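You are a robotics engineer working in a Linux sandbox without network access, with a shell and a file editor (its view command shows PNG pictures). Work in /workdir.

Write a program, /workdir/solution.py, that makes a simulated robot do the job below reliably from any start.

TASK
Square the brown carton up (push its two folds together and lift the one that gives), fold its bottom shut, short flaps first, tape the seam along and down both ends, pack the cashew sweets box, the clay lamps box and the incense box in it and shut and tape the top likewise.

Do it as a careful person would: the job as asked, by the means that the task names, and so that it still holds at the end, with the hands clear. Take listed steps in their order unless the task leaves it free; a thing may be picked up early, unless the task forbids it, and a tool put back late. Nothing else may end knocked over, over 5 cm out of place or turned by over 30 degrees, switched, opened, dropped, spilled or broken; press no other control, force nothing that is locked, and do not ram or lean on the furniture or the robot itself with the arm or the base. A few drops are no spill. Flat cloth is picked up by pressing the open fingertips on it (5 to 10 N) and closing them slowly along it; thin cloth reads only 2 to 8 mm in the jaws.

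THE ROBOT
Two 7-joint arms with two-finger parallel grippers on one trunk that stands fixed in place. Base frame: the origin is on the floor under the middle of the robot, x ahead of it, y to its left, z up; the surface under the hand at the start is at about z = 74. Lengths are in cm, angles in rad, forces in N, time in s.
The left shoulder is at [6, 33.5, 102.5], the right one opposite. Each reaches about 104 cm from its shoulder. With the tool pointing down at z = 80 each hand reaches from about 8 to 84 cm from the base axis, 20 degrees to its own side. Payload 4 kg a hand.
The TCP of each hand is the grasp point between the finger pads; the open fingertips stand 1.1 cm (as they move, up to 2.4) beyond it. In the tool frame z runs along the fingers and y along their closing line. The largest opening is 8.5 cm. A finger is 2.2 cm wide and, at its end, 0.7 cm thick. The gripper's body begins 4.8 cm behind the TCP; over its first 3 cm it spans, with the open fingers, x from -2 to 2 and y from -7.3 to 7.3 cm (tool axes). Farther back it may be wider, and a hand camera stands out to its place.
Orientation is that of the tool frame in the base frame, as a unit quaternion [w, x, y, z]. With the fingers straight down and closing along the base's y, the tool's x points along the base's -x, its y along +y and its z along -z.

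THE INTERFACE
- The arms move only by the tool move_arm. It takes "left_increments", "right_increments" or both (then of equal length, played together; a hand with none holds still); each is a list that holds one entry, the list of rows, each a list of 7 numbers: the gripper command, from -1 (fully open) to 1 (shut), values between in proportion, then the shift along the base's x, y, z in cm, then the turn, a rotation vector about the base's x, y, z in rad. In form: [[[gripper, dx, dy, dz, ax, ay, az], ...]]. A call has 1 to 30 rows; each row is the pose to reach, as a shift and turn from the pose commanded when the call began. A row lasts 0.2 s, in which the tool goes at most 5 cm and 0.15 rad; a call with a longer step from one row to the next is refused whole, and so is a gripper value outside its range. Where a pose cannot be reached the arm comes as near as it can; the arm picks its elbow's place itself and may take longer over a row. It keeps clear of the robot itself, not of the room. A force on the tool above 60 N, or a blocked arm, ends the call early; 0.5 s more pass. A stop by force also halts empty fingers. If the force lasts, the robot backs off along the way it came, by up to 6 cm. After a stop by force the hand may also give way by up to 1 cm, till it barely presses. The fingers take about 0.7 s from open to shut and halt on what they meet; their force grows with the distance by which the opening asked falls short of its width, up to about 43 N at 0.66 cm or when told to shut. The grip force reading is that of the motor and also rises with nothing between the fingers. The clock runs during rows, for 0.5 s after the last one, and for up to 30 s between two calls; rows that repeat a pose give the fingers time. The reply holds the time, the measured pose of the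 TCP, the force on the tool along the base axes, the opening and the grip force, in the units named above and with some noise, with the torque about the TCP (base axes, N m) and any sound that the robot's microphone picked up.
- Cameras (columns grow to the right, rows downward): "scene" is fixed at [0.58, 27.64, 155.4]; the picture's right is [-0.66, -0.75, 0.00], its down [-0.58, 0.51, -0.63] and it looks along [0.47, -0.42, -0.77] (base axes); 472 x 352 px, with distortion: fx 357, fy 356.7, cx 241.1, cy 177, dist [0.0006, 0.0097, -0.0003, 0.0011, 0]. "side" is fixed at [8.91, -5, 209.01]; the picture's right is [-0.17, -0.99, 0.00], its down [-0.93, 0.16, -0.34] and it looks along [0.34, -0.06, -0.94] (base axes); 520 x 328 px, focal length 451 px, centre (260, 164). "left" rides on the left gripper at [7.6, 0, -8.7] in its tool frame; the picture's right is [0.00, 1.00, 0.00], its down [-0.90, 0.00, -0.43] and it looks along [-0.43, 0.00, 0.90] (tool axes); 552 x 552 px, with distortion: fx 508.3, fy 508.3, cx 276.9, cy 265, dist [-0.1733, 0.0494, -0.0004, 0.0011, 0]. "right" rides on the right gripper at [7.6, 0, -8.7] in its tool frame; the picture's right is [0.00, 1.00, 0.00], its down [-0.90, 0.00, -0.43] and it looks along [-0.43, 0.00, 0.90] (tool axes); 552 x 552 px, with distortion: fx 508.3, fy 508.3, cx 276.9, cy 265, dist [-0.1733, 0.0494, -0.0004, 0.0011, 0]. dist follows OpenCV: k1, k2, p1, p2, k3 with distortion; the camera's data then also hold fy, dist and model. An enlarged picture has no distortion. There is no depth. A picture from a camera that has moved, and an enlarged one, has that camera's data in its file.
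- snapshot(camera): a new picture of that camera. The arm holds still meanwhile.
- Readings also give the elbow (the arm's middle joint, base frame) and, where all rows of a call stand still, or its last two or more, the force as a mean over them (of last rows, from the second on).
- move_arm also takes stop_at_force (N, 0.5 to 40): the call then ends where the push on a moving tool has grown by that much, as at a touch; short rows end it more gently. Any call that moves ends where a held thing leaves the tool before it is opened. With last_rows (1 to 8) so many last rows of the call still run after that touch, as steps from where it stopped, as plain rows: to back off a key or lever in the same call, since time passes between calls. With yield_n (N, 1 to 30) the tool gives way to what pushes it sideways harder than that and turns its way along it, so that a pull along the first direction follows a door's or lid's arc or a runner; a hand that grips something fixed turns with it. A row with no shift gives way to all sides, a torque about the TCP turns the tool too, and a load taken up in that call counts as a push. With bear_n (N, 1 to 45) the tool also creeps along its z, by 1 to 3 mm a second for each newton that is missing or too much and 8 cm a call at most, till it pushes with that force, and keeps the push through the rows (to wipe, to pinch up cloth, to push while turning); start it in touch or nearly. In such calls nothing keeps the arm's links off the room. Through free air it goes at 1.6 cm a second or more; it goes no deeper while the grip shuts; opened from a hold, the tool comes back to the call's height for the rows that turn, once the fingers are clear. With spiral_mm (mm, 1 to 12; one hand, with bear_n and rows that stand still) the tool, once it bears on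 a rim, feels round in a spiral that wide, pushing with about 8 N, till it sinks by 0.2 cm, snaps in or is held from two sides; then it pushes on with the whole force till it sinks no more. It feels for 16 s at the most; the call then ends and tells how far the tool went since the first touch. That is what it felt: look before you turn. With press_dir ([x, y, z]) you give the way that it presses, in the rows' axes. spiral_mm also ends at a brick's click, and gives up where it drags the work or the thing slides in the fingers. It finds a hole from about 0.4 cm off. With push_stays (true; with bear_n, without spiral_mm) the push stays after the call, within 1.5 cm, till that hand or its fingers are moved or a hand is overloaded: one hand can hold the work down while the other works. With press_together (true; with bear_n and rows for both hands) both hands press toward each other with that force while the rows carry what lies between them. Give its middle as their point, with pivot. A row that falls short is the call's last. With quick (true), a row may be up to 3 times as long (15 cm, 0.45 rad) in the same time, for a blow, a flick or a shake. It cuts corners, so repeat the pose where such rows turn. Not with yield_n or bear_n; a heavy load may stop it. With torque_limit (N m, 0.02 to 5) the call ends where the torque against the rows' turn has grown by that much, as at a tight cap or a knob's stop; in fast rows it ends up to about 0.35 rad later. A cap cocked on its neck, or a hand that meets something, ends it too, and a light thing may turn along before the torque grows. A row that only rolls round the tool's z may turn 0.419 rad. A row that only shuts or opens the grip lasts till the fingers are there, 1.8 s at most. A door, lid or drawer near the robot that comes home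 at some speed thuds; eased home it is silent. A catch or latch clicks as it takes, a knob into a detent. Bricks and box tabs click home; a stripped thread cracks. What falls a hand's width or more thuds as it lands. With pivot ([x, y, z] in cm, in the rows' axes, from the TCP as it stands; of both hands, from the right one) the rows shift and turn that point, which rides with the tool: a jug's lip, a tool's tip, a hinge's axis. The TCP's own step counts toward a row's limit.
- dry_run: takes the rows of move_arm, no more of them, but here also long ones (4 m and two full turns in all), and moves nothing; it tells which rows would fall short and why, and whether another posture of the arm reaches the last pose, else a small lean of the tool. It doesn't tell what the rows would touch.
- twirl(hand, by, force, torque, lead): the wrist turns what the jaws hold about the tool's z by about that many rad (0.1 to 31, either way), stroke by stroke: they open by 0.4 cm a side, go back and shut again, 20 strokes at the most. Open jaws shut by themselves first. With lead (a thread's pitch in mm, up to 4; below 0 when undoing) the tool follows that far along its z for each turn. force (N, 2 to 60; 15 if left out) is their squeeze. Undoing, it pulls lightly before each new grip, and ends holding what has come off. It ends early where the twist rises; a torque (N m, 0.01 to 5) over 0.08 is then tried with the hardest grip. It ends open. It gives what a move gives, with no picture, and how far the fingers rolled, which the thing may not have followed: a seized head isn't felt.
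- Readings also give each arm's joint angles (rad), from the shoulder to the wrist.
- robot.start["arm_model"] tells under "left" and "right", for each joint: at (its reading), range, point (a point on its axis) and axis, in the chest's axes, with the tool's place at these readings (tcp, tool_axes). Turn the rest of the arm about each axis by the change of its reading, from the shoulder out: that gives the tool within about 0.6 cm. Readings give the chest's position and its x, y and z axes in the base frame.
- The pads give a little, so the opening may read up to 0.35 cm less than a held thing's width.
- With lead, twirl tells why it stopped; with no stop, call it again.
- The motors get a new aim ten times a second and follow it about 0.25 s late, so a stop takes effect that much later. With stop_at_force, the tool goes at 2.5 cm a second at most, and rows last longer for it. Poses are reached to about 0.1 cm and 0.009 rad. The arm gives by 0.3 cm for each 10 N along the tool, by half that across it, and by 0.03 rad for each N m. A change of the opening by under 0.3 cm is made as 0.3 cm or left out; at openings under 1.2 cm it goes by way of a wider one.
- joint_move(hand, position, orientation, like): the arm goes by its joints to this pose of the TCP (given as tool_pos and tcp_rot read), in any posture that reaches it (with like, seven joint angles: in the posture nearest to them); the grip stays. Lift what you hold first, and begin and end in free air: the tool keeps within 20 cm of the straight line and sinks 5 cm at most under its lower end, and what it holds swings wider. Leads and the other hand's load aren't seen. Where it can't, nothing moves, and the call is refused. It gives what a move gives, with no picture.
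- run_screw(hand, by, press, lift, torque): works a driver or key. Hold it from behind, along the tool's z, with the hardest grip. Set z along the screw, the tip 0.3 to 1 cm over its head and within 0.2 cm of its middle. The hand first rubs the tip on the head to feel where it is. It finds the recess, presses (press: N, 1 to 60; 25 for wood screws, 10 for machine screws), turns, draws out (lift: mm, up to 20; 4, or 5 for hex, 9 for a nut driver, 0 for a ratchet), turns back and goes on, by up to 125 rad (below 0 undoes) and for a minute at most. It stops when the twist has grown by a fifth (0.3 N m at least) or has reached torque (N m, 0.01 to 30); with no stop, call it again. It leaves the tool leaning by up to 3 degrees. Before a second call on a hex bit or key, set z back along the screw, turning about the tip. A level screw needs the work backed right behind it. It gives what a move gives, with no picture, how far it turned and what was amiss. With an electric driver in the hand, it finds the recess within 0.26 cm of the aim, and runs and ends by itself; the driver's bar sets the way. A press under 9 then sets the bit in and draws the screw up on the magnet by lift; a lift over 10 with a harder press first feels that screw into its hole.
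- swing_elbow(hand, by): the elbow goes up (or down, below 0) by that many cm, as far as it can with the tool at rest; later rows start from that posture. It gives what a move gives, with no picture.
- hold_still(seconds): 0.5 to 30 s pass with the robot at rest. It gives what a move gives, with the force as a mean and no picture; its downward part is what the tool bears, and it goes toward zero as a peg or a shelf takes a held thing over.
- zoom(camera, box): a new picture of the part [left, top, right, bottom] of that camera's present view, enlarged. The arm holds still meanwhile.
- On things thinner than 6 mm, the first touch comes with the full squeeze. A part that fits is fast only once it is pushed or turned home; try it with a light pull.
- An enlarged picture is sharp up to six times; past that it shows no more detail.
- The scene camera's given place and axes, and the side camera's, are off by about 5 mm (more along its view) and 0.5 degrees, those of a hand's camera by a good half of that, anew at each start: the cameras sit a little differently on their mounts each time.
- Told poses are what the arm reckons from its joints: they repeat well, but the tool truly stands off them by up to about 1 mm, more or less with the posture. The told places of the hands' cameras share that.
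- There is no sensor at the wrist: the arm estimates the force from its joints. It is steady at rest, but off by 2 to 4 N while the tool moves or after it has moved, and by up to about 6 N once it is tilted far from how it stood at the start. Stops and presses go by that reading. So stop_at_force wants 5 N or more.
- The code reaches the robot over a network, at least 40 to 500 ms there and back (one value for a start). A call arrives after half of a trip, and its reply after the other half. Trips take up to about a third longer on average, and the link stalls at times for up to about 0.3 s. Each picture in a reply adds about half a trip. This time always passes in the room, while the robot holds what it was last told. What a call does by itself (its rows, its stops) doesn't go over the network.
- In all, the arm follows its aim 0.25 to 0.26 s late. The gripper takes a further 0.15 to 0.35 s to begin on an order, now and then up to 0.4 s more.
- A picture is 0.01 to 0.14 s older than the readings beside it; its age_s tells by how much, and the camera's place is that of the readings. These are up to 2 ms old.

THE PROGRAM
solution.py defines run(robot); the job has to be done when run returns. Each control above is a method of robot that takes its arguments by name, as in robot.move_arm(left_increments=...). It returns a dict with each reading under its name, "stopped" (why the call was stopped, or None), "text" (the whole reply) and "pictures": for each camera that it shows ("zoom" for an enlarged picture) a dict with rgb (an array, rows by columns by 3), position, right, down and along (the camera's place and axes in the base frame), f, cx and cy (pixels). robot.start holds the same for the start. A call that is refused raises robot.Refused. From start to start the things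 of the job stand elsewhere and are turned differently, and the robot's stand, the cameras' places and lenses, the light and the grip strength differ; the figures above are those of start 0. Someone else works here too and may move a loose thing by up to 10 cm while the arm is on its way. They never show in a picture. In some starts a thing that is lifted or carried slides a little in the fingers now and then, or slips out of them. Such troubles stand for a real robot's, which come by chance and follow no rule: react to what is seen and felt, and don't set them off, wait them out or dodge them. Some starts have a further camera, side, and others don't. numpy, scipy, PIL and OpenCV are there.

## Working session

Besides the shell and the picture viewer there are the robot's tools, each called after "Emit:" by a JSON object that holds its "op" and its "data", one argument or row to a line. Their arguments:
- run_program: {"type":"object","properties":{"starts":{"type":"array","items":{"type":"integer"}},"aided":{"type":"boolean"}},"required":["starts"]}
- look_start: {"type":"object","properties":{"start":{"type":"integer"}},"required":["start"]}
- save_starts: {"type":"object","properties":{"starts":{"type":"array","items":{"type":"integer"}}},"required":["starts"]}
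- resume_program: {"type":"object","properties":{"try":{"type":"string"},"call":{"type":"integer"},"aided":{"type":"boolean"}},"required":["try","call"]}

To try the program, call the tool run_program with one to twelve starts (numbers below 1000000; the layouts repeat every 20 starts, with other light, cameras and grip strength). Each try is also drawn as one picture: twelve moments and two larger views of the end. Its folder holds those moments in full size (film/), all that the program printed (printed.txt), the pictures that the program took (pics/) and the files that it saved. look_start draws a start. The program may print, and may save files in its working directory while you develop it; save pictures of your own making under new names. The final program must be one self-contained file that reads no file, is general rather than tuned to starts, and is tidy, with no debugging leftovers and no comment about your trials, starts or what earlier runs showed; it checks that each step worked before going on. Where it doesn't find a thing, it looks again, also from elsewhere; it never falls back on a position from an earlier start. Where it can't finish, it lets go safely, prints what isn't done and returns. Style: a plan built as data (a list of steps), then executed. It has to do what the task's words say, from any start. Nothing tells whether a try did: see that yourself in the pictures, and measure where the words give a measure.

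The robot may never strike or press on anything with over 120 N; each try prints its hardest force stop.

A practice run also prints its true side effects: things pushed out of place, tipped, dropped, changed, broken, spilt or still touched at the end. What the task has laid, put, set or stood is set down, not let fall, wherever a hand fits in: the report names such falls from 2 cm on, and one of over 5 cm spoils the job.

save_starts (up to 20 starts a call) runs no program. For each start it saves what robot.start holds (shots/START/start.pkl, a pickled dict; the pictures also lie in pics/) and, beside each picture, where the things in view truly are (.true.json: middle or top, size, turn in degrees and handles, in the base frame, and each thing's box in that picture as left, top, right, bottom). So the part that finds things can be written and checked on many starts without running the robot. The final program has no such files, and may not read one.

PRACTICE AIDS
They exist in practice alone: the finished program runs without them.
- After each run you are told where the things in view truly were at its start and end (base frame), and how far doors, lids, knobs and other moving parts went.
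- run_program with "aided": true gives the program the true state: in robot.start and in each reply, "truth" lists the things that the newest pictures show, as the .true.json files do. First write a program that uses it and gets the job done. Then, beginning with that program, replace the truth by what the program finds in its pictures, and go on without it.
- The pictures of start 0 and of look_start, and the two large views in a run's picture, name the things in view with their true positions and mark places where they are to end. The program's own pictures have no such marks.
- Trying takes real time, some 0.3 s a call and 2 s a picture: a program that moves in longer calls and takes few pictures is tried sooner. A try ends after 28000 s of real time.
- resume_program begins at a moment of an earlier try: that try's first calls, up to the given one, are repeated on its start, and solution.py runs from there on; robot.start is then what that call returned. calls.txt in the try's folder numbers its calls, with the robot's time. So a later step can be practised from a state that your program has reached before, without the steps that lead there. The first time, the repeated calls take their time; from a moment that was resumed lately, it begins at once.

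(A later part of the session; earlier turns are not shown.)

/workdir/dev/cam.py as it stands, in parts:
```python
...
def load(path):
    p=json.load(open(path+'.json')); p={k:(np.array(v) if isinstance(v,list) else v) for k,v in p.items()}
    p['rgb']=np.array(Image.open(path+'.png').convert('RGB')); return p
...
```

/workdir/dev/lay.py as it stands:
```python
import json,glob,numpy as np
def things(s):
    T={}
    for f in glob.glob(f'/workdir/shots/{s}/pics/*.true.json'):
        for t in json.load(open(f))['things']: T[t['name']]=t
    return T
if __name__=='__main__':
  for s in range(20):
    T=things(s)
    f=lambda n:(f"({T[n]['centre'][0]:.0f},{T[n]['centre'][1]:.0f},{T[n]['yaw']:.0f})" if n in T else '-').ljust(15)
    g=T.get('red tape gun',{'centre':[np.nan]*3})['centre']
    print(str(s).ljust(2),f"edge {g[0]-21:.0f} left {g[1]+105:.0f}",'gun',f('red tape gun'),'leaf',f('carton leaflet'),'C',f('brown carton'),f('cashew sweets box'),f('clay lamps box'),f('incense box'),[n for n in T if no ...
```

```bash
cd /workdir && cat dev/src/g_tape.py dev/src/h_plan.py; cat dev/lib.py; python3 dev/lay.py
```

```text
# ---------------------------------------------------------------- the tape

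GUN_HOLD = Aim(GUN_GRIP, rot(Y, -45) @ DOWN, SHUT)    # the right hand in the gun's frame
HANDLE_WIDTH = 2.2
TAPE_DOWN = 6.0                 # how far down each end the roller goes
WALL_PRESS, TOP_PRESS = 1.3, 0.6    # how far the roller is aimed into the card
END_RIPS, TOP_RIPS = 3, 12      # the tape rips off the roll about every 2 cm


def at_gun(place, hold=GUN_HOLD):
    return Aim(place.world(hold.at), place.axes @ hold.axes, SHUT)


def rolling(job, roller, tilt, place=None):
    """The aim that has the gun's roller at a point of the carton's frame, its handle tilted ahead."""
    place, axes = place or job.carton, rot(X, tilt) @ np.column_stack([-Z, Y, X])
    return Aim(place.world(roller + axes @ (job.gun_grip.at - GUN_ROLLER)), place.axes @ axes @ job.gun_grip.axes, SHUT)


def gun_ready(job):
    site = job.tape_site
    return rolling(job, 14 * Z, 20, Place(site.x - 2, site.y - 25, site.turn))


def see_gun_grip(job):
    """Measure how the gun sits in the fingers, from where the hand's camera sees its hub."""
    hand = job.arms.pose("right")

    def hold(values):
        return Aim(GUN_GRIP + vec(values[0], 0, values[1]), rot(Y, -values[2]) @ DOWN, SHUT)

    def shape(values):
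        grip = hold(values)
        return [hand.at + (GUN_HUB + values[3] * Y - grip.at) @ grip.axes @ hand.axes.T]

    values, match = best_fit([job.view("right")], "tape gun", shape,
                             [(0, 0, lean, 0) for lean in (45, 35, 55)], (0.2, 0.2, 8, 0.3))
    if match < 0.5 or hand.opening < HANDLE_WIDTH - 0.6:
        raise Trouble("the tape gun does not sit right in the fingers")
    job.gun_grip = hold(values)


def take_gun(job):
    arms = job.arms
    for _ in range(4):
        expected = job.gun
        eye = expected.world(vec(-3, -1, 36))
        if not job.find_gun(job.views_from(right=looking(eye, expected.world(vec(-3, -1, 0)), expected.axes[:, 0]))):
            job.see_gun()
        elif job.gun.distance(expected) < 2:
            break
    else:
        raise Trouble("the tape gun is not where it was seen")
    grip = at_gun(job.gun).opened(5.5)
    arms.move(right=[grip.shifted(12 * Z), grip.shifted(4.5 * Z)])
    if arms.touch(8.0, right=-4.5 * Z) and arms.aims["right"].at[2] > grip.at[2] + 0.5:
        raise Trouble("the fingers met something above the tape gun's handle")
    arms.grip("right", SHUT)
    if abs(arms.pose("right").opening - HANDLE_WIDTH) > 0.6:
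        arms.grip("right", grip.opening)
        raise Trouble("the tape gun's handle is not between the fingers")
    arms.holding["right"], job.gun_grip, job.gun_home = "tape gun", GUN_HOLD, job.gun
    arms.shift(SLOW, right=2 * Z)
    arms.move(right=[at_gun(job.gun).shifted(26 * Z), gun_ready(job)])


def holds_gun(job):
    if job.arms.holding["right"]:
        see_gun_grip(job)
    return bool(job.arms.holding["right"])


def return_gun(job):
    arms = job.arms
    if arms.holding["right"]:
        home = at_gun(job.gun_home, job.gun_grip)
        arms.move(right=[home.shifted(26 * Z), home.shifted(3 * Z)])
        set_down(job, "right", 3.4, 5.5)
        arms.shift(STEADY, right=12 * Z)


def gun_is_back(job):
    job.see_gun()
    return job.gun.distance(job.gun_home) < 3 and abs(wrapped(job.gun.turn - job.gun_home.turn)) < 15


def press_down(job, aim, force):
    """Bring the left fingertips down on the carton's top and bear on it."""
    arms = job.arms
    arms.move(SLOW, left=[aim.shifted(-0.3 * Z)])
    for _ in range(3):
        missing = force - arms.force("left")[2]
        if abs(missing) < 4:
            return
        arms.shift(CREEP, left=-missing / DOWN_STIFFNESS * Z)
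    raise Trouble("the left hand finds no top to bear on")


def tape_seam(job):
    """With the left hand holding the flaps shut, roll tape up one end, along the seam and down the other."""
    arms, job.tape_laid = job.arms, False
    if not arms.holding["right"]:
        take_gun(job)
    job.see_carton(job.posture, TENTED)
    carton, top = job.carton, job.posture.top
    wall, over, low = END + CARD / 2 + ROLLER_RADIUS, top + ROLLER_RADIUS, top - TAPE_DOWN

    def roll(speed, *points):
        """Take the roller through points (y, z, tilt); gives how often the tape ripped off the roll."""
        before = arms.sounds.count("rip")
        arms.move(speed, right=[rolling(job, vec(0, y, z), tilt) for y, z, tilt in points])
        return arms.sounds.count("rip") - before

    def roller():
        hand, grip = arms.pose("right"), job.gun_grip
        return carton.local(hand.at + hand.axes @ grip.axes.T @ (GUN_ROLLER - grip.at))

    both_flaps = carton.aim(vec(0, -5, top + 0.45), rot(Z, 55) @ rot(Y, -28) @ DOWN, OPEN)
    near_flap = carton.aim(vec(-6.6, 0, top + 0.5), rot(Y, -50) @ rot(Z, 90) @ DOWN)
    arms.move(left=[both_flaps.shifted(12 * Z), both_flaps.shifted(6 * Z)])
    press_down(job, both_flaps, 26)

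    arms.move(right=[rolling(job, vec(14, 2, top + 4), 30), rolling(job, vec(0, wall + 2.5, top + 3), 25),
                     rolling(job, vec(0, wall + 2.5, low), 10)])
    see_gun_grip(job)
    rips = roll(SLOW, (wall - 0.8, low, 10))
    first = roller()[1]
    rips += roll(CREEP, (first - WALL_PRESS, low, 10), (first - WALL_PRESS, over - TOP_PRESS - 0.2, 10),
                 (first - 3, over - TOP_PRESS, 10))
    level = roller()[2] - TOP_PRESS
    rips += roll(CREEP, (first - 3, level, 10), (3.5, level, 10))

    arms.shift(SLOW, left=2.5 * Z)
    arms.move(left=[near_flap.shifted(4 * Z), near_flap.shifted(1.5 * Z)])
    press_down(job, near_flap, 26)

    second = first - 2 * wall
    rips += roll(2 * CREEP, *[(y, level, np.interp(-y, [-3.5, 10], [10, 52])) for y in sweep(3.5, second + 1.2, 0.35)])
    rips += roll(CREEP, (second + 0.4, level - 0.3, 52), (second + 0.6, top - 0.3, 52), (second + WALL_PRESS, top - 0.7, 52))
    second = roller()[1] + WALL_PRESS
    rips += roll(CREEP, (second, top - 0.7, 52), (second, low, 52))
    arms.wait(1)
    snaps = arms.sounds.count("snap")
    roll(SLOW, *[(second, low + 0.4, tilt) for tilt in sweep(52, 32, 2)])
    job.tape_laid = rips >= 2 * END_RIPS + TOP_RIPS and arms.sounds.count("snap") > snaps
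    roll(STEADY, (second - 4, low + 1, 35), (second - 4, top, 35))
    arms.shift(SLOW, left=2.5 * Z)
    arms.move(left=[near_flap.shifted(12 * Z)], right=[gun_ready(job)])


def is_taped(job):
    job.see_carton(job.posture, CLOSED)
    return job.tape_laid and min(job.folds) > 75


# ---------------------------------------------------------------- the plan

@dataclass(frozen=True)
class Step:
    name: str
    act: Callable
    worked: Callable
    tries: int = 3


def shutting(end):
    return [
        Step(f"fold the {end} flaps, short ones first", fold_flaps, flaps_are_folded),
        Step(f"turn the {end} seam to the tape gun", partial(swivel, to_tape=True), is_ready_to_tape),
        Step(f"take the tape gun for the {end}", take_gun, holds_gun),
        Step(f"tape the {end} seam", tape_seam, is_taped),
        Step(f"put the tape gun back after the {end}", return_gun, gun_is_back),
    ]


def tumbling(name, posture, way):
    return Step(name, partial(tumble, posture=posture, way=way), partial(rests, posture=posture))


def packing(name, slot):
    return Step(f"pack the {name}", partial(pack, name=name, slot=slot), partial(is_packed, name=name))


OUTER_BOXES = ("cashew sweets box", "clay lamps box")

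PLAN = [
    Step("find the things", survey, lambda job: job.tape_site is not None),
    Step("clear the work site", clear_site, site_is_clear),
    Step("lay the flat carton straight", lay_straight, lies_straight, tries=4),
    Step("square the carton up", square_up, is_square),
    tumbling("stand it bottom up", BOTTOM_UP, 1),
    *shutting("bottom"),
    Step("turn the carton back", partial(swivel, to_tape=False), partial(rests, posture=BOTTOM_UP, folds=CLOSED)),
    tumbling("lay it on its side", ON_ITS_SIDE, -1),
    tumbling("stand it upright", UPRIGHT, -1),
    packing(OUTER_BOXES[0], -4.2),
    packing(OUTER_BOXES[1], 4.2),
    Step("slide those two apart", partial(make_room, names=OUTER_BOXES), partial(has_room, names=OUTER_BOXES)),
    packing("incense box", 0.0),
    *shutting("top"),
]


def back_off(job):
    """Draw both hands back along their fingers and up, clear of the work."""
    ways = {}
    for hand, aim in job.arms.aims.items():
        back = aim.shifted(-4 * aim.axes[:, 2])
        ways[hand] = [back, back.shifted(max(0, TABLE + 32 - back.at[2]) * Z)]
    job.arms.move(STEADY, **ways)


def attempt(job, what, action):
    """Run an action; gives its result and whether it went without trouble."""
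    try:
        return action(job), True
    except (Trouble, job.robot.Refused) as trouble:
        print(f"{what}: {trouble}")
        return False, False


def carry_out(job, step):
    for _ in range(step.tries):
        if not attempt(job, step.name, step.act)[1]:
            attempt(job, step.name, back_off)
        if attempt(job, step.name, step.worked)[0]:
            return True
    return False


def run(robot):
    job = Job(robot)
    for number, step in enumerate(PLAN):
        if not carry_out(job, step):
            print("Not done: " + "; ".join(left.name for left in PLAN[number:]))
            return
    print("The carton is packed and taped.")
import json, pickle, time
import numpy as np
import cv2
from scipy.spatial.transform import Rotation as Rot
np.set_printoptions(precision=2, suppress=True, linewidth=200)
HANDS=('left','right')
X,Y,Z=np.eye(3)
def unit(v):
    v=np.asarray(v,float); return v/np.linalg.norm(v)
def rot(axis,deg): return Rot.from_rotvec(unit(axis)*np.radians(deg)).as_matrix()
def rvec(R): return Rot.from_matrix(R).as_rotvec()
def frame(z,x=None,y=None):
    z=unit(z)
    if x is not None:
        y=unit(np.cross(z,x)); x=np.cross(y,z)
    else:
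        x=unit(np.cross(y,z)); y=np.cross(z,x)
    return np.column_stack([x,y,z])
def qmat(q): return Rot.from_quat([q[1],q[2],q[3],q[0]]).as_matrix()
def matq(R):
    q=Rot.from_matrix(R).as_quat(); return [float(q[3]),float(q[0]),float(q[1]),float(q[2])]
def gcmd(w): return float(np.clip(1-2*w/8.5,-1,1))
def tipout(w):
    return 2.4-(5.715-np.sqrt(5.715**2-(w/2-0.6)**2))
class Bot:
    def __init__(s,robot):
        s.robot=robot; s.r=robot.start
        s.truth={}
        if 'left_tool_pos' not in s.r: s.r=robot.hold_still(seconds=0.5)
        s.note(s.r)
        s.cmd={h:s.pose(h) for h in HANDS}
        s.w={h:(0 if s.r[h+'_grip_force']>15 else s.r[h+'_width']) for h in HANDS}
    def note(s,r):
        for t in r.get('truth',[]): s.truth[t['name'].replace('brown carton ','')]=t
        s.seen=[t['name'].replace('brown carton ','') for t in r.get('truth',[])]
    def pose(s,h): return np.array(s.r[h+'_tool_pos']),qmat(s.r[h+'_tcp_rot'])
    def force(s,h): return np.array(s.r[h+'_contact_force'])
    def extra(s):
        std=('stops so far','hardest press','clock','left_','right_','chest','left joints allow','right joints allow')
        return [l for l in s.r['text'].split('\n') if not l.startswith(std)]
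    def rows(s,paths,**kw):
        """paths: hand -> list of (p,R,w)"""
        n=len(next(iter(paths.values())))
        for i in range(0,n,30):
            args={}
            for h,P in paths.items():
                p0,R0=s.cmd[h]
                args[h+'_increments']=[[[gcmd(w),*map(float,p-p0),*map(float,rvec(R@R0.T))] for p,R,w in P[i:i+30]]]
            s.r=s.robot.move_arm(**args,**kw); s.note(s.r)
            for h,P in paths.items():
                p,R,w=P[i:i+30][-1]; s.cmd[h]=(np.array(p,float),R); s.w[h]=w
            e=s.extra()
            if e: print('   !',s.r['clock'],e)
            if any('out of reach' in l or 'blocked' in l or 'passed its limit' in l for l in e): raise RuntimeError('fell short')
            if s.r['stopped'] or any('short' in l for l in e) or 'bear_n' in kw or 'yield_n' in kw:
                for h in (HANDS if s.r['stopped'] else paths): s.cmd[h]=s.pose(h)
                if s.r['stopped']: return False
        return True
    def path(s,ways,v=3.0,a=0.12,**kw):
        """ways: hand -> list of waypoints (p,R,w); None keeps."""
        out={h:[] for h in ways}
        cur={h:(*s.cmd[h],s.w[h]) for h in ways}
        for k in range(len(next(iter(ways.values())))):
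            nxt={h:tuple(c if g is None else g for g,c in zip((list(ways[h][k])+[None]*3)[:3],cur[h])) for h in ways}
            n=1
            for h in ways:
                n=max(n,int(np.ceil(np.linalg.norm(np.array(nxt[h][0])-cur[h][0])/v-1e-6)),int(np.ceil(np.linalg.norm(rvec(nxt[h][1]@cur[h][1].T))/a-1e-6)))
            for h in ways:
                rv=rvec(nxt[h][1]@cur[h][1].T)
                for i in range(1,n+1):
                    t=i/n
                    out[h].append((np.array(cur[h][0])*(1-t)+np.array(nxt[h][0])*t,Rot.from_rotvec(rv*t).as_matrix()@cur[h][1],nxt[h][2]))
            cur=nxt
        return s.rows(out,**kw)
    def go(s,h,p=None,R=None,w=None,**kw): return s.path({h:[(p,R,w)]},**kw)
    def jm(s,h,p,R,like=None):
        kw={} if like is None else {'like':[float(x) for x in like]}
        s.r=s.robot.joint_move(hand=h,position=[float(x) for x in p],orientation=matq(R),**kw); s.note(s.r)
        s.cmd[h]=s.pose(h)
        e=s.extra()
        if e: print('   !',s.r['clock'],e)
    def wait(s,t=0.5):
        s.r=s.robot.hold_still(seconds=t); s.note(s.r)
    def snap(s,c):
        r=s.robot.snapshot(camera=c); s.note(r); return r['pictures'][c]
    def zoom(s,c,box):
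        r=s.robot.zoom(camera=c,box=[int(x) for x in box]); s.note(r); return r['pictures']['zoom']
    def log(s,tag=''):
        T=s.truth
        ab=lambda n:''.join(w[0] for w in n.split())
        ang=' '.join(f"{ab(n)}={T[n]['now']:g}" for n in sorted(s.seen) if 'now' in T[n])
        c=T.get('brown carton') if 'brown carton' in s.seen else None
        print(tag,f"t={s.r['clock']}",'L',s.pose('left')[0].round(1),s.force('left'),'R',s.pose('right')[0].round(1),s.force('right'),'|',ang,'|',(c['centre'],c['yaw'],c['tilt']) if c else '')
def project(p,P):
    d=np.asarray(P,float)-p['position']
    z=d@p['along']; x=d@p['right']/z; y=d@p['down']/z
    if 'dist' in p:
        k1,k2,p1,p2,k3=p['dist']; r2=x*x+y*y; g=1+k1*r2+k2*r2**2+k3*r2**3
        x,y=x*g+2*p1*x*y+p2*(r2+2*x*x),y*g+p1*(r2+2*y*y)+2*p2*x*y
    return np.stack([p['cx']+p['f']*x,p['cy']+p.get('fy',p['f'])*y],-1)
def zoom_at(b,cam,pic,P,half):
    uv=project(pic,P); H,W=pic['rgb'].shape[:2]; hx=half; hy=half*H/W
    x=np.clip(uv[0],hx,W-hx); y=np.clip(uv[1],hy,H-hy)
    return b.zoom(cam,[x-hx,y-hy,x+hx,y+hy])
class Arm:
    def __init__(s,model,chest):
        s.q0=np.array(model['at']); s.range=np.array(model['range'])
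        s.pts=np.array(model['point'])+chest; s.ax=np.array([unit(a) for a in model['axis']])
        s.p0=np.array(model['tcp'])+chest; s.R0=Rot.from_matrix(np.array(model['tool_axes']).T).as_matrix()
        s.K=np.array([np.cross(np.eye(3),a) for a in s.ax]); s.K2=s.K@s.K
    def fk(s,q):
        d=(np.asarray(q)-s.q0)[:,None,None]
        turns=np.eye(3)+np.sin(d)*s.K+(1-np.cos(d))*s.K2
        R,t=np.eye(3),np.zeros(3); pts=np.zeros((7,3)); ax=np.zeros((7,3))
        for i in range(7):
            pts[i]=R@s.pts[i]+t; ax[i]=R@s.ax[i]
            R=R@turns[i]; t=pts[i]-R@s.pts[i]
        return R@s.p0+t,R@s.R0,pts,ax
    def swivel(s,pts):
        a=unit(pts[5]-pts[1]); up=unit(Z-a*a[2]); e=pts[3]-pts[1]
        return np.degrees(np.arctan2(e@np.cross(up,a),e@up))*np.sign(s.pts[0][1])
    def track(s,q,p,R,n=6):
        q=np.array(q,float)
        for _ in range(n):
            p1,R1,pts,ax=s.fk(q)
            e=np.r_[(p-p1)/30,rvec(R@R1.T)]
            if np.abs(e).max()<1e-4: break
            J=np.vstack([np.cross(ax,p1-pts).T/30,ax.T])
            q+=J.T@np.linalg.solve(J@J.T+1e-4*np.eye(6),e)
        return q
    def solve(s,p,R,sw,flip=1):
        """posture with the elbow swung outward by sw degrees"""
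        S=s.pts[1]; l1=np.linalg.norm(s.pts[3]-S); l2=np.linalg.norm(s.pts[5]-s.pts[3]); l3=np.linalg.norm(s.p0-s.pts[5])
        side=np.sign(S[1])
        W=p-l3*R[:,2]; d=np.linalg.norm(W-S)
        if d>l1+l2-0.3 or d<abs(l1-l2)+1: return None
        a=(W-S)/d; up=unit(Z-a*a[2]); c=(l1*l1+d*d-l2*l2)/(2*d)
        E=S+c*a+np.sqrt(l1*l1-c*c)*(np.cos(np.radians(sw))*up+np.sin(np.radians(sw))*side*np.cross(up,a))
        m=np.array([1,side,1]); u,f,z=(E-S)*m/l1,(W-E)*m/l2,R[:,2]*m; x=R[:,0]*m
        ang=lambda a,b,n: np.arctan2(np.cross(a,b)@n,a@b)
        a2=unit(np.cross(Z,u)); a4=unit(np.cross(u,f)); a6=unit(np.cross(f,z))*flip
        q=np.array([-np.arctan2(u[1],u[0]),np.arccos(u[2]),ang(a2,a4,u),np.arccos(u@f),ang(a4,a6,f),flip*np.arccos(np.clip(f@z,-1,1)),ang(a6,np.cross(z,x),z)+np.pi/2+s.j7])
        q[6]=(q[6]+np.pi)%(2*np.pi)-np.pi
        return q
    j7=np.pi/2
    def margin(s,q): return np.minimum(q-s.range[:,0],s.range[:,1]-q)
def arms(robot):
    s=robot.start if 'arm_model' in robot.start else pickle.load(open('/workdir/shots/0/start.pkl','rb'))
    return {h:Arm(s['arm_model'][h],s['chest position']) for h in HANDS}
DOWN=frame(-Z,x=X)
def ready(b,A):
    for h,y in (('left',22),('right',-30)):
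        p=np.array([42,y,108.]); b.jm(h,p,DOWN,like=A[h].solve(p,DOWN,10))
ROLLER=np.array([14.15,-5.05,0])
def gun_grip(a,x=-5.0):
    a=np.radians(a)
    return np.array([x,-1.7,0.3]),frame([np.sin(a),0,-np.cos(a)],x=[np.cos(a),0,np.sin(a)])
CAMP=np.array([7.6,0,-8.7]); CAMR=np.column_stack([[0,1,0],unit([-.9,0,-.43]),unit([-.43,0,.9])])
def viewpose(eye,target,up=Z):
    al=unit(np.asarray(target,float)-eye); ri=unit(np.cross(al,up)); dn=np.cross(al,ri)
    R=np.column_stack([ri,dn,al])@CAMR.T
    return np.asarray(eye,float)-R@CAMP,R
0  edge 28 left 44 gun (49,-61,10)     leaf (86,-24,-80)    C (47,-16,-76)    (38,17,-133)    (51,7,71)       (66,12,57)      []
1  edge 23 left 49 gun (44,-56,10)     leaf (76,-23,-78)    C (40,-16,-65)    (32,15,-78)     (43,12,-61)     (57,13,-124)    []
2  edge 33 left 49 gun (54,-56,10)     leaf -               C (46,-15,-92)    (42,15,-55)     (58,9,-94)      (74,2,-87)      []
3  edge 23 left 49 gun (44,-56,10)     leaf (77,-28,-79)    C (45,-13,-116)   (31,21,53)      (42,16,-79)     (61,7,-154)     []
4  edge 33 left 49 gun (54,-56,10)     leaf (87,-31,-91)    C (46,-16,-7)     (40,24,-108)    (52,14,64)      (71,15,-1)      []
5  edge nan left nan gun -               leaf (70,-20,-107)   C (41,-17,-109)   (27,14,-60)     (37,5,-89)      (48,13,-105)    []
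6  edge 23 left 44 gun (44,-61,10)     leaf (82,-25,-87)    C -               (35,16,87)      (44,10,-92)     (57,12,20)      []
7  edge 23 left 49 gun (44,-56,10)     leaf (79,-30,-97)    C (44,-15,-85)    (32,14,-102)    (44,15,-98)     (59,16,-18)     []
8  edge nan left nan gun -               leaf -               C (58,-20,-78)    (45,2,-39)      (49,18,151)     (67,10,-179)    []
9  edge nan left nan gun -               leaf (87,-16,-98)    C (50,-20,-89)    (36,4,-113)     (48,20,72)      (61,14,125)     []
10 edge nan left nan gun -               leaf -               C (58,-22,-85)    (45,13,93)      (55,4,-104)     (71,8,45)       []
11 edge 23 left 39 gun (44,-66,10)     leaf -               C (42,-22,-90)    (34,9,-104)     (41,-5,7)       (50,12,137)     []
12 edge 28 left 59 gun (49,-46,10)     leaf (82,-15,-75)    C -               (50,36,152)     (45,22,115)     (65,21,-79)     []
13 edge nan left nan gun -               leaf -               C (46,-6,-90)     (36,21,167)     (47,26,86)      (66,24,-157)    []
14 edge 18 left 49 gun (39,-56,10)     leaf (79,-14,-83)    C (42,-11,-80)    (26,21,85)      (36,16,-106)    (59,17,3)       []
15 edge 28 left 54 gun (49,-51,10)     leaf (85,-23,-75)    C (52,-8,-84)     (39,22,168)     (53,11,-10)     (58,28,148)     []
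16 edge 23 left 44 gun (44,-61,10)     leaf (81,-14,-91)    C (36,-20,-94)    (34,9,91)       (48,6,-120)     (63,14,100)     []
17 edge nan left nan gun -               leaf -               C (49,-5,-75)     (42,18,112)     (55,20,-116)    (68,21,-56)     []
18 edge 33 left 54 gun (54,-51,10)     leaf (87,-18,-106)   C -               (45,31,84)      (55,16,56)      (78,13,-16)     []
19 edge 18 left 49 gun (39,-56,10)     leaf (71,-25,-95)    C (39,-16,-118)   (25,13,-33)     (37,18,-96)     (50,8,-42)      []
```

```bash
cd /workdir && ls; ls dev runs shots/0 shots/0/pics; cat dev/mont.py; cat dev/mk.sh; python3 - <<'E'
import json
for t in json.load(open('/workdir/shots/0/pics/'+[f for f in __import__('os').listdir('/workdir/shots/0/pics') if 'side.true' in f][0])):
    print(t)
E
```

```text
__pycache__
dev
pics
runs
shots
solution.py
start0
v
dev:
__pycache__
c1.py
cam.py
e1.py
e10.py
e11.py
e12.py
e2.py
e3.py
e4.py
e5.py
e6.py
e7.py
e8.py
e9.py
k1.py
k2.py
lay.py
lib.py
main.py
mk.sh
mont.py
src
t1.py
t2.py
t3.py
tp.py

runs:
002_start0
003_start0
004_start13
005_start13
006_start13
007_start13
008_start13
009_start13
010_start13
011_start13
012_start13
013_start13
014_start13
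015_start13
016_start13
017_start13
018_start13
019_start13
020_start13
021_start13
022_start13
023_start13
024_start13
025_start13
026_start13
027_start13
028_start10
028_start11
028_start12
028_start4
028_start5
028_start8

shots/0:
pics
start.pkl

shots/0/pics:
000_left.json
000_left.png
000_left.true.json
000_right.json
000_right.png
000_right.true.json
000_scene.json
000_scene.png
000_scene.true.json
000_side.json
000_side.png
000_side.true.json
import sys,glob,os
from PIL import Image,ImageDraw
# usage: mont.py run [size] [cols] [pattern...]
run=sys.argv[1]
run=sorted(glob.glob('/workdir/runs/*'))[-1] if run=='last' else glob.glob(f'/workdir/runs/{run}*')[0]
S=int(sys.argv[2]) if len(sys.argv)>2 else 480
C=int(sys.argv[3]) if len(sys.argv)>3 else 3
fs=[f for f in sorted(glob.glob(run+'/pics/*.png')) if '/000_' not in f]
if len(sys.argv)>4: fs=[f for p in sys.argv[4:] for f in sorted(glob.glob(run+'/'+p))]
ims=[Image.open(f) for f in fs]
H=max(int(i.height*S/i.width) for i in ims)
m=Image.new('RGB',(S*min(C,len(ims)),H*((len(ims)+C-1)//C)))
for k,(f,i) in enumerate(zip(fs,ims)):
    j=i.convert('RGB').resize((S,int(i.height*S/i.width)),Image.LANCZOS); ImageDraw.Draw(j).text((2,2),os.path.basename(f),fill=(255,255,0))
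    m.paste(j,((k%C)*S,(k//C)*H))
m.save('/workdir/v/a.png'); print(run,len(ims),m.size)
#!/bin/bash
cd /workdir; cat dev/lib.py "$@" > solution.py; python3 -m py_compile solution.py
time_s
things
```

View /workdir/start0/pics/000_side.png

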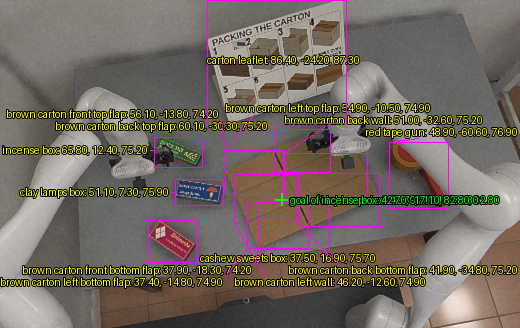

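```bash
cd /workdir && python3 - <<'E'
import json
for t in json.load(open('/workdir/shots/0/pics/000_side.true.json'))['things']:
    print(str(t)[:330])
E
ls runs/027_start13 runs/028_start11 runs/028_start11/pics; tail -5 runs/027_start13/calls.txt | cut -c1-300; cat dev/t1.py; cat dev/t2.py; cat dev/t3.py; cat dev/e12.py
```

```text
{'name': 'brown carton', 'centre': [47.0, -16.0, 74.2], 'size': [24.0, 10.1, 0.4], 'yaw': -76.0, 'tilt': 0, 'foot_top_z': [74.0, 74.3]}
{'name': 'cashew sweets box', 'centre': [37.5, 16.9, 75.7], 'size': [13.0, 5.6, 3.4], 'yaw': -133.0, 'tilt': 0, 'foot_top_z': [74.0, 77.4], 'box': [148, 220, 196, 262]}
{'name': 'brown carton inside', 'top': [42.7, -17.1, 82.8], 'size': [22.8, 15.8], 'yaw': -76.0}
{'name': 'clay lamps box', 'centre': [51.1, 7.3, 75.9], 'size': [13.5, 5.2, 3.8], 'yaw': 71.0, 'tilt': 0, 'foot_top_z': [74.0, 77.8], 'box': [175, 179, 223, 205]}
{'name': 'incense box', 'centre': [65.8, 12.4, 75.2], 'size': [15.0, 4.2, 2.4], 'yaw': 57.0, 'tilt': 0, 'foot_top_z': [74.0, 76.4], 'box': [154, 137, 202, 167]}
{'name': 'brown carton back wall', 'centre': [51.0, -32.6, 75.2], 'moves': 'turns', 'axis': [-0.97, -0.24, 0.0], 'pivot': [53.9, -44.2, 75.0], 'now': 178.0, 'shut_open': [90.0, 0.0], 'box': [284, 153, 367, 202]}
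{'name': 'brown carton back bottom flap', 'centre': [41.9, -34.8, 75.2], 'handles': [[39.5, -39.4, 75.2]], 'moves': 'turns', 'axis': [0.24, -0.97, 0.0], 'pivot': [46.1, -33.8, 75.2], 'now': 0.0, 'shut_open': [90.0, 0.0], 'box': [299, 173, 379, 226]}
{'name': 'brown carton back top flap', 'centre': [60.1, -30.3, 75.2], 'handles': [[63.5, -29.5, 75.2]], 'moves': 'turns', 'axis': [-0.24, 0.97, 0.0], 'pivot': [55.9, -31.4, 75.2], 'now': 0.0, 'shut_open': [90.0, 0.0], 'box': [274, 129, 330, 172]}
{'name': 'brown carton front bottom flap', 'centre': [37.9, -18.3, 74.2], 'handles': [[33.6, -15.3, 74.2]], 'moves': 'turns', 'axis': [-0.24, 0.97, 0.0], 'pivot': [42.1, -17.2, 74.2], 'now': 0.0, 'shut_open': [90.0, 0.0], 'box': [258, 202, 329, 249]}
{'name': 'brown carton left wall', 'centre': [46.2, -12.6, 74.9], 'moves': 'turns', 'axis': [-0.97, -0.24, 0.0], 'pivot': [48.2, -20.9, 75.0], 'now': 2.0, 'shut_open': [90.0, 0.0], 'box': [234, 174, 297, 223]}
{'name': 'brown carton front top flap', 'centre': [56.1, -13.8, 74.2], 'handles': [[59.5, -13.0, 74.2]], 'moves': 'turns', 'axis': [0.24, -0.97, 0.0], 'pivot': [51.9, -14.9, 74.2], 'now': 0.0, 'shut_open': [90.0, 0.0], 'box': [225, 150, 284, 193]}
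{'name': 'brown carton left bottom flap', 'centre': [37.4, -14.8, 74.9], 'handles': [[34.7, -18.2, 75.0]], 'moves': 'turns', 'axis': [0.24, -0.97, 0.03], 'pivot': [41.6, -13.7, 74.9], 'now': 0.0, 'shut_open': [90.0, 0.0], 'box': [247, 201, 308, 248]}
{'name': 'brown carton left top flap', 'centre': [54.9, -10.5, 74.9], 'handles': [[58.3, -9.7, 74.9]], 'moves': 'turns', 'axis': [-0.24, 0.97, -0.03], 'pivot': [50.7, -11.5, 74.9], 'now': 0.0, 'shut_open': [90.0, 0.0], 'box': [225, 151, 283, 195]}
{'name': 'red tape gun', 'centre': [48.9, -60.6, 76.9], 'size': [30.7, 12.5, 5.8], 'yaw': 10.0, 'tilt': 0, 'foot_top_z': [74.0, 79.8], 'handles': [[40.0, -63.9, 76.9]], 'box': [389, 142, 448, 208]}
{'name': 'carton leaflet', 'centre': [86.4, -24.2, 87.3], 'size': [42.0, 19.3, 26.5], 'yaw': -80.0, 'tilt': 0, 'foot_top_z': [74.0, 100.5], 'box': [207, 0, 346, 123]}
runs/027_start13:
calls.txt
film
film.png
pics
printed.txt
solution.py

runs/028_start11:
calls.txt
film
film.png
pics
printed.txt
solution.py
survey.pkl

runs/028_start11/pics:
000_left.json
000_left.png
000_right.json
000_right.png
000_scene.json
000_scene.png
000_side.json
000_side.png
005_left.json
005_left.png
006_right.json
006_right.png
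008_right.json
008_right.png
118 449.9 s move_arm
119 455.0 s move_arm
120 457.6 s move_arm
121 460.2 s move_arm
122 460.9 s snapshot
exec(open('dev/src/a_base.py').read()); exec(open('dev/src/b_vision.py').read())
import pickle,glob,time,sys
sys.path.insert(0,'dev')
from lay import things
from PIL import Image
np.set_printoptions(precision=2,suppress=True,linewidth=200)
def qmat(q): return Rotation.from_quat([q[1],q[2],q[3],q[0]]).as_matrix()
def draw(view,parts):
    im=(view.rgb*120).clip(0,255).astype(np.uint8).copy(); w,n=view.outline(parts)
    for p in w@view.pixels(np.vstack(parts)): cv2.circle(im,tuple(p.round().astype(int)),1,(0,255,0),-1)
    return im
if __name__=='__main__':
  M=[];T=[]
  for s in range(20):
    S=pickle.load(open(f'shots/{s}/start.pkl','rb'))
    for h in SIDES:
        p=S['pictures'][h]; v=View(p,table_colour(p),np.zeros(3)); hand=Aim(np.array(S[h+'_tool_pos']),qmat(S[h+'_tcp_rot']),OPEN)
        pads=[np.array([(x, side * OPEN / 2, z) for x, z in PAD_OUTLINE]) @ hand.axes.T + hand.at for side in (1, -1)]
        sh,m=fit([v],'fingers',lambda by: [pad - v.axes @ by for pad in pads],[0]*3,[.5]*3); M.append([*sh,m])
        if s<3: T.append(draw(v,[pad-v.axes@sh for pad in pads])[310:])
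  M=np.array(M); print(M[:12]); print(M.mean(0),M.std(0),M.min(0),M.max(0))
  Image.fromarray(np.vstack([np.hstack(T[i:i+2]) for i in (0,2,4)])).save('v/a.png')
import sys; sys.path.insert(0,'dev')
from t1 import *
E={0:[],1:[]};M=[]
def boxfit(v,name):
    return best_fit([v],name,standing([box_block(BOXES[name])]),v.blobs(name,2.5,15,1.5),(5,5,20))
for s in range(20):
    S=pickle.load(open(f'shots/{s}/start.pkl','rb')); T=things(s)
    for h in SIDES:
        p=S['pictures'][h]; g=table_colour(p); v=View(p,g,np.zeros(3)); hand=Aim(np.array(S[h+'_tool_pos']),qmat(S[h+'_tcp_rot']),OPEN)
        m=mount_error(v,hand); M.append(m)
        if not m.any(): print('nocal',s,h,S[h+'_width'],g)
        for c,v in enumerate((v,View(p,g,m))):
            for n in BOXES:
                r,sc=boxfit(v,n)
                px=v.pixels(Place(*T[n]['centre'][:2],T[n]['yaw']).world(box_block(BOXES[n])))
                if (px>5).all() and (px<547).all() and px[:,1].max()<420:
                    E[c].append([*(r[:2]-T[n]['centre'][:2]),wrapped(r[2]-T[n]['yaw'],180),sc])
                    if c and (sc<0.8 or np.abs(E[c][-1][:2]).max()>.45): print(s,n,np.array(E[c][-1]))
print(np.mean(M,0),np.std(M,0))
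for c in E: print(len(E[c]),np.mean(E[c],0),np.std(E[c],0))
ims=[]
for f in sorted(glob.glob('runs/028_*/survey.pkl')):
    out,T=pickle.load(open(f,'rb'))
    for k,(h,p,(tp,tR)) in enumerate(out):
        t0=time.time(); g=table_colour(p); m=mount_error(View(p,g,np.zeros(3)),Aim(tp,tR,OPEN)); v=View(p,g,m); parts=[]
        def rep(n,r,sc,t,per=180): print(' ',n,r[:2]-t[:2],round(wrapped(r[2]-t[2],per),1),round(sc,2))
        print(f,h,m)
        if k==0:
            for n in BOXES:
                r,sc=boxfit(v,n); rep(n,r,sc,[*T[n]['centre'][:2],T[n]['yaw']]); parts+=standing([box_block(BOXES[n])])(r)
            print('  left edge',20+first_edge(v,vec(58,20,74),Y,35))
        if k==1:
            r,sc=best_fit([v],'carton',standing([FLAT_CARTON]),[(x,y,a+90) for x,y,a in v.blobs('carton',1,300,1)],(5,5,20))
            c=T['brown carton']; rep('flat',r,sc,[*Place(*c['centre'][:2],c['yaw']).world([8.5,0,0])[:2],c['yaw']+90]); parts=standing([FLAT_CARTON])(r)
        if k==2:
            r,sc=best_fit([v],'tape gun',standing([GUN_HUB,GUN_HANDLE]),[(x,y,a+d) for x,y,a in v.blobs('tape gun',5,30,4) for d in (0,180)],(5,5,20))
            c=T['red tape gun']; rep('gun',r,sc,[*c['centre'][:2],c['yaw']],360); parts=standing([GUN_HUB,GUN_HANDLE,disc(14.15,-5.05,5.5,1.2)])(r)
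            print('  near edge',r[0]-first_edge(v,vec(r[0],r[1],74),-X,40),c['centre'][0]-21)
        ims.append(draw(v,parts)); print('  t',round(time.time()-t0,2))
Image.fromarray(np.vstack([np.hstack(ims[i:i+3]) for i in (0,3)])).save('v/a.png')
import sys; sys.path.insert(0,'dev')
from t1 import *
ims=[];ms=[]
for s in (1,8,16):
    p=pickle.load(open(f'shots/{s}/start.pkl','rb'))['pictures']['left']; v=View(p,table_colour(p),np.zeros(3)); parts=[]
    for n in BOXES:
        r,sc=best_fit([v],n,standing([box_block(BOXES[n])]),v.blobs(n,2.5,15,1.5),(5,5,20))
        if r is not None: parts+=standing([box_block(BOXES[n])])(r)
    ims.append(cv2.resize(draw(v,parts),(450,450))); ms.append(cv2.resize((np.dstack([v.masks[n] for n in ('cashew sweets box','incense box','clay lamps box')])*180+v.masks['fingers'][...,None]*70).astype(np.uint8),(450,450)))
Image.fromarray(np.vstack([np.hstack(ims),np.hstack(ms)])).save('v/a.png')
def run(robot):
    t0=time.time()
    b=Bot(robot); A=arms(robot)
    def look(h,eye,target,first=False):
        p,R=viewpose(np.array(eye,float),target,up=X)
        if first: b.jm(h,p,R,like=A[h].solve(p,R,0))
        else: b.go(h,p,R,v=4.5,a=0.14)
    out=[]
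    def snap(h):
        pic=b.snap(h); out.append((h,pic,b.pose(h)))
    look('left',(52,16,140),(52,16,74),True)
    look('right',(48,-25,140),(48,-25,74),True)
    snap('left'); snap('right')
    look('right',(48,-55,130),(48,-55,74)); snap('right')
    pickle.dump((out,b.truth),open('survey.pkl','wb'))
    print(round(t0)%10000,round(time.time()-t0),b.r['clock'],b.r['left_elbow'],b.r['right_elbow'])
```

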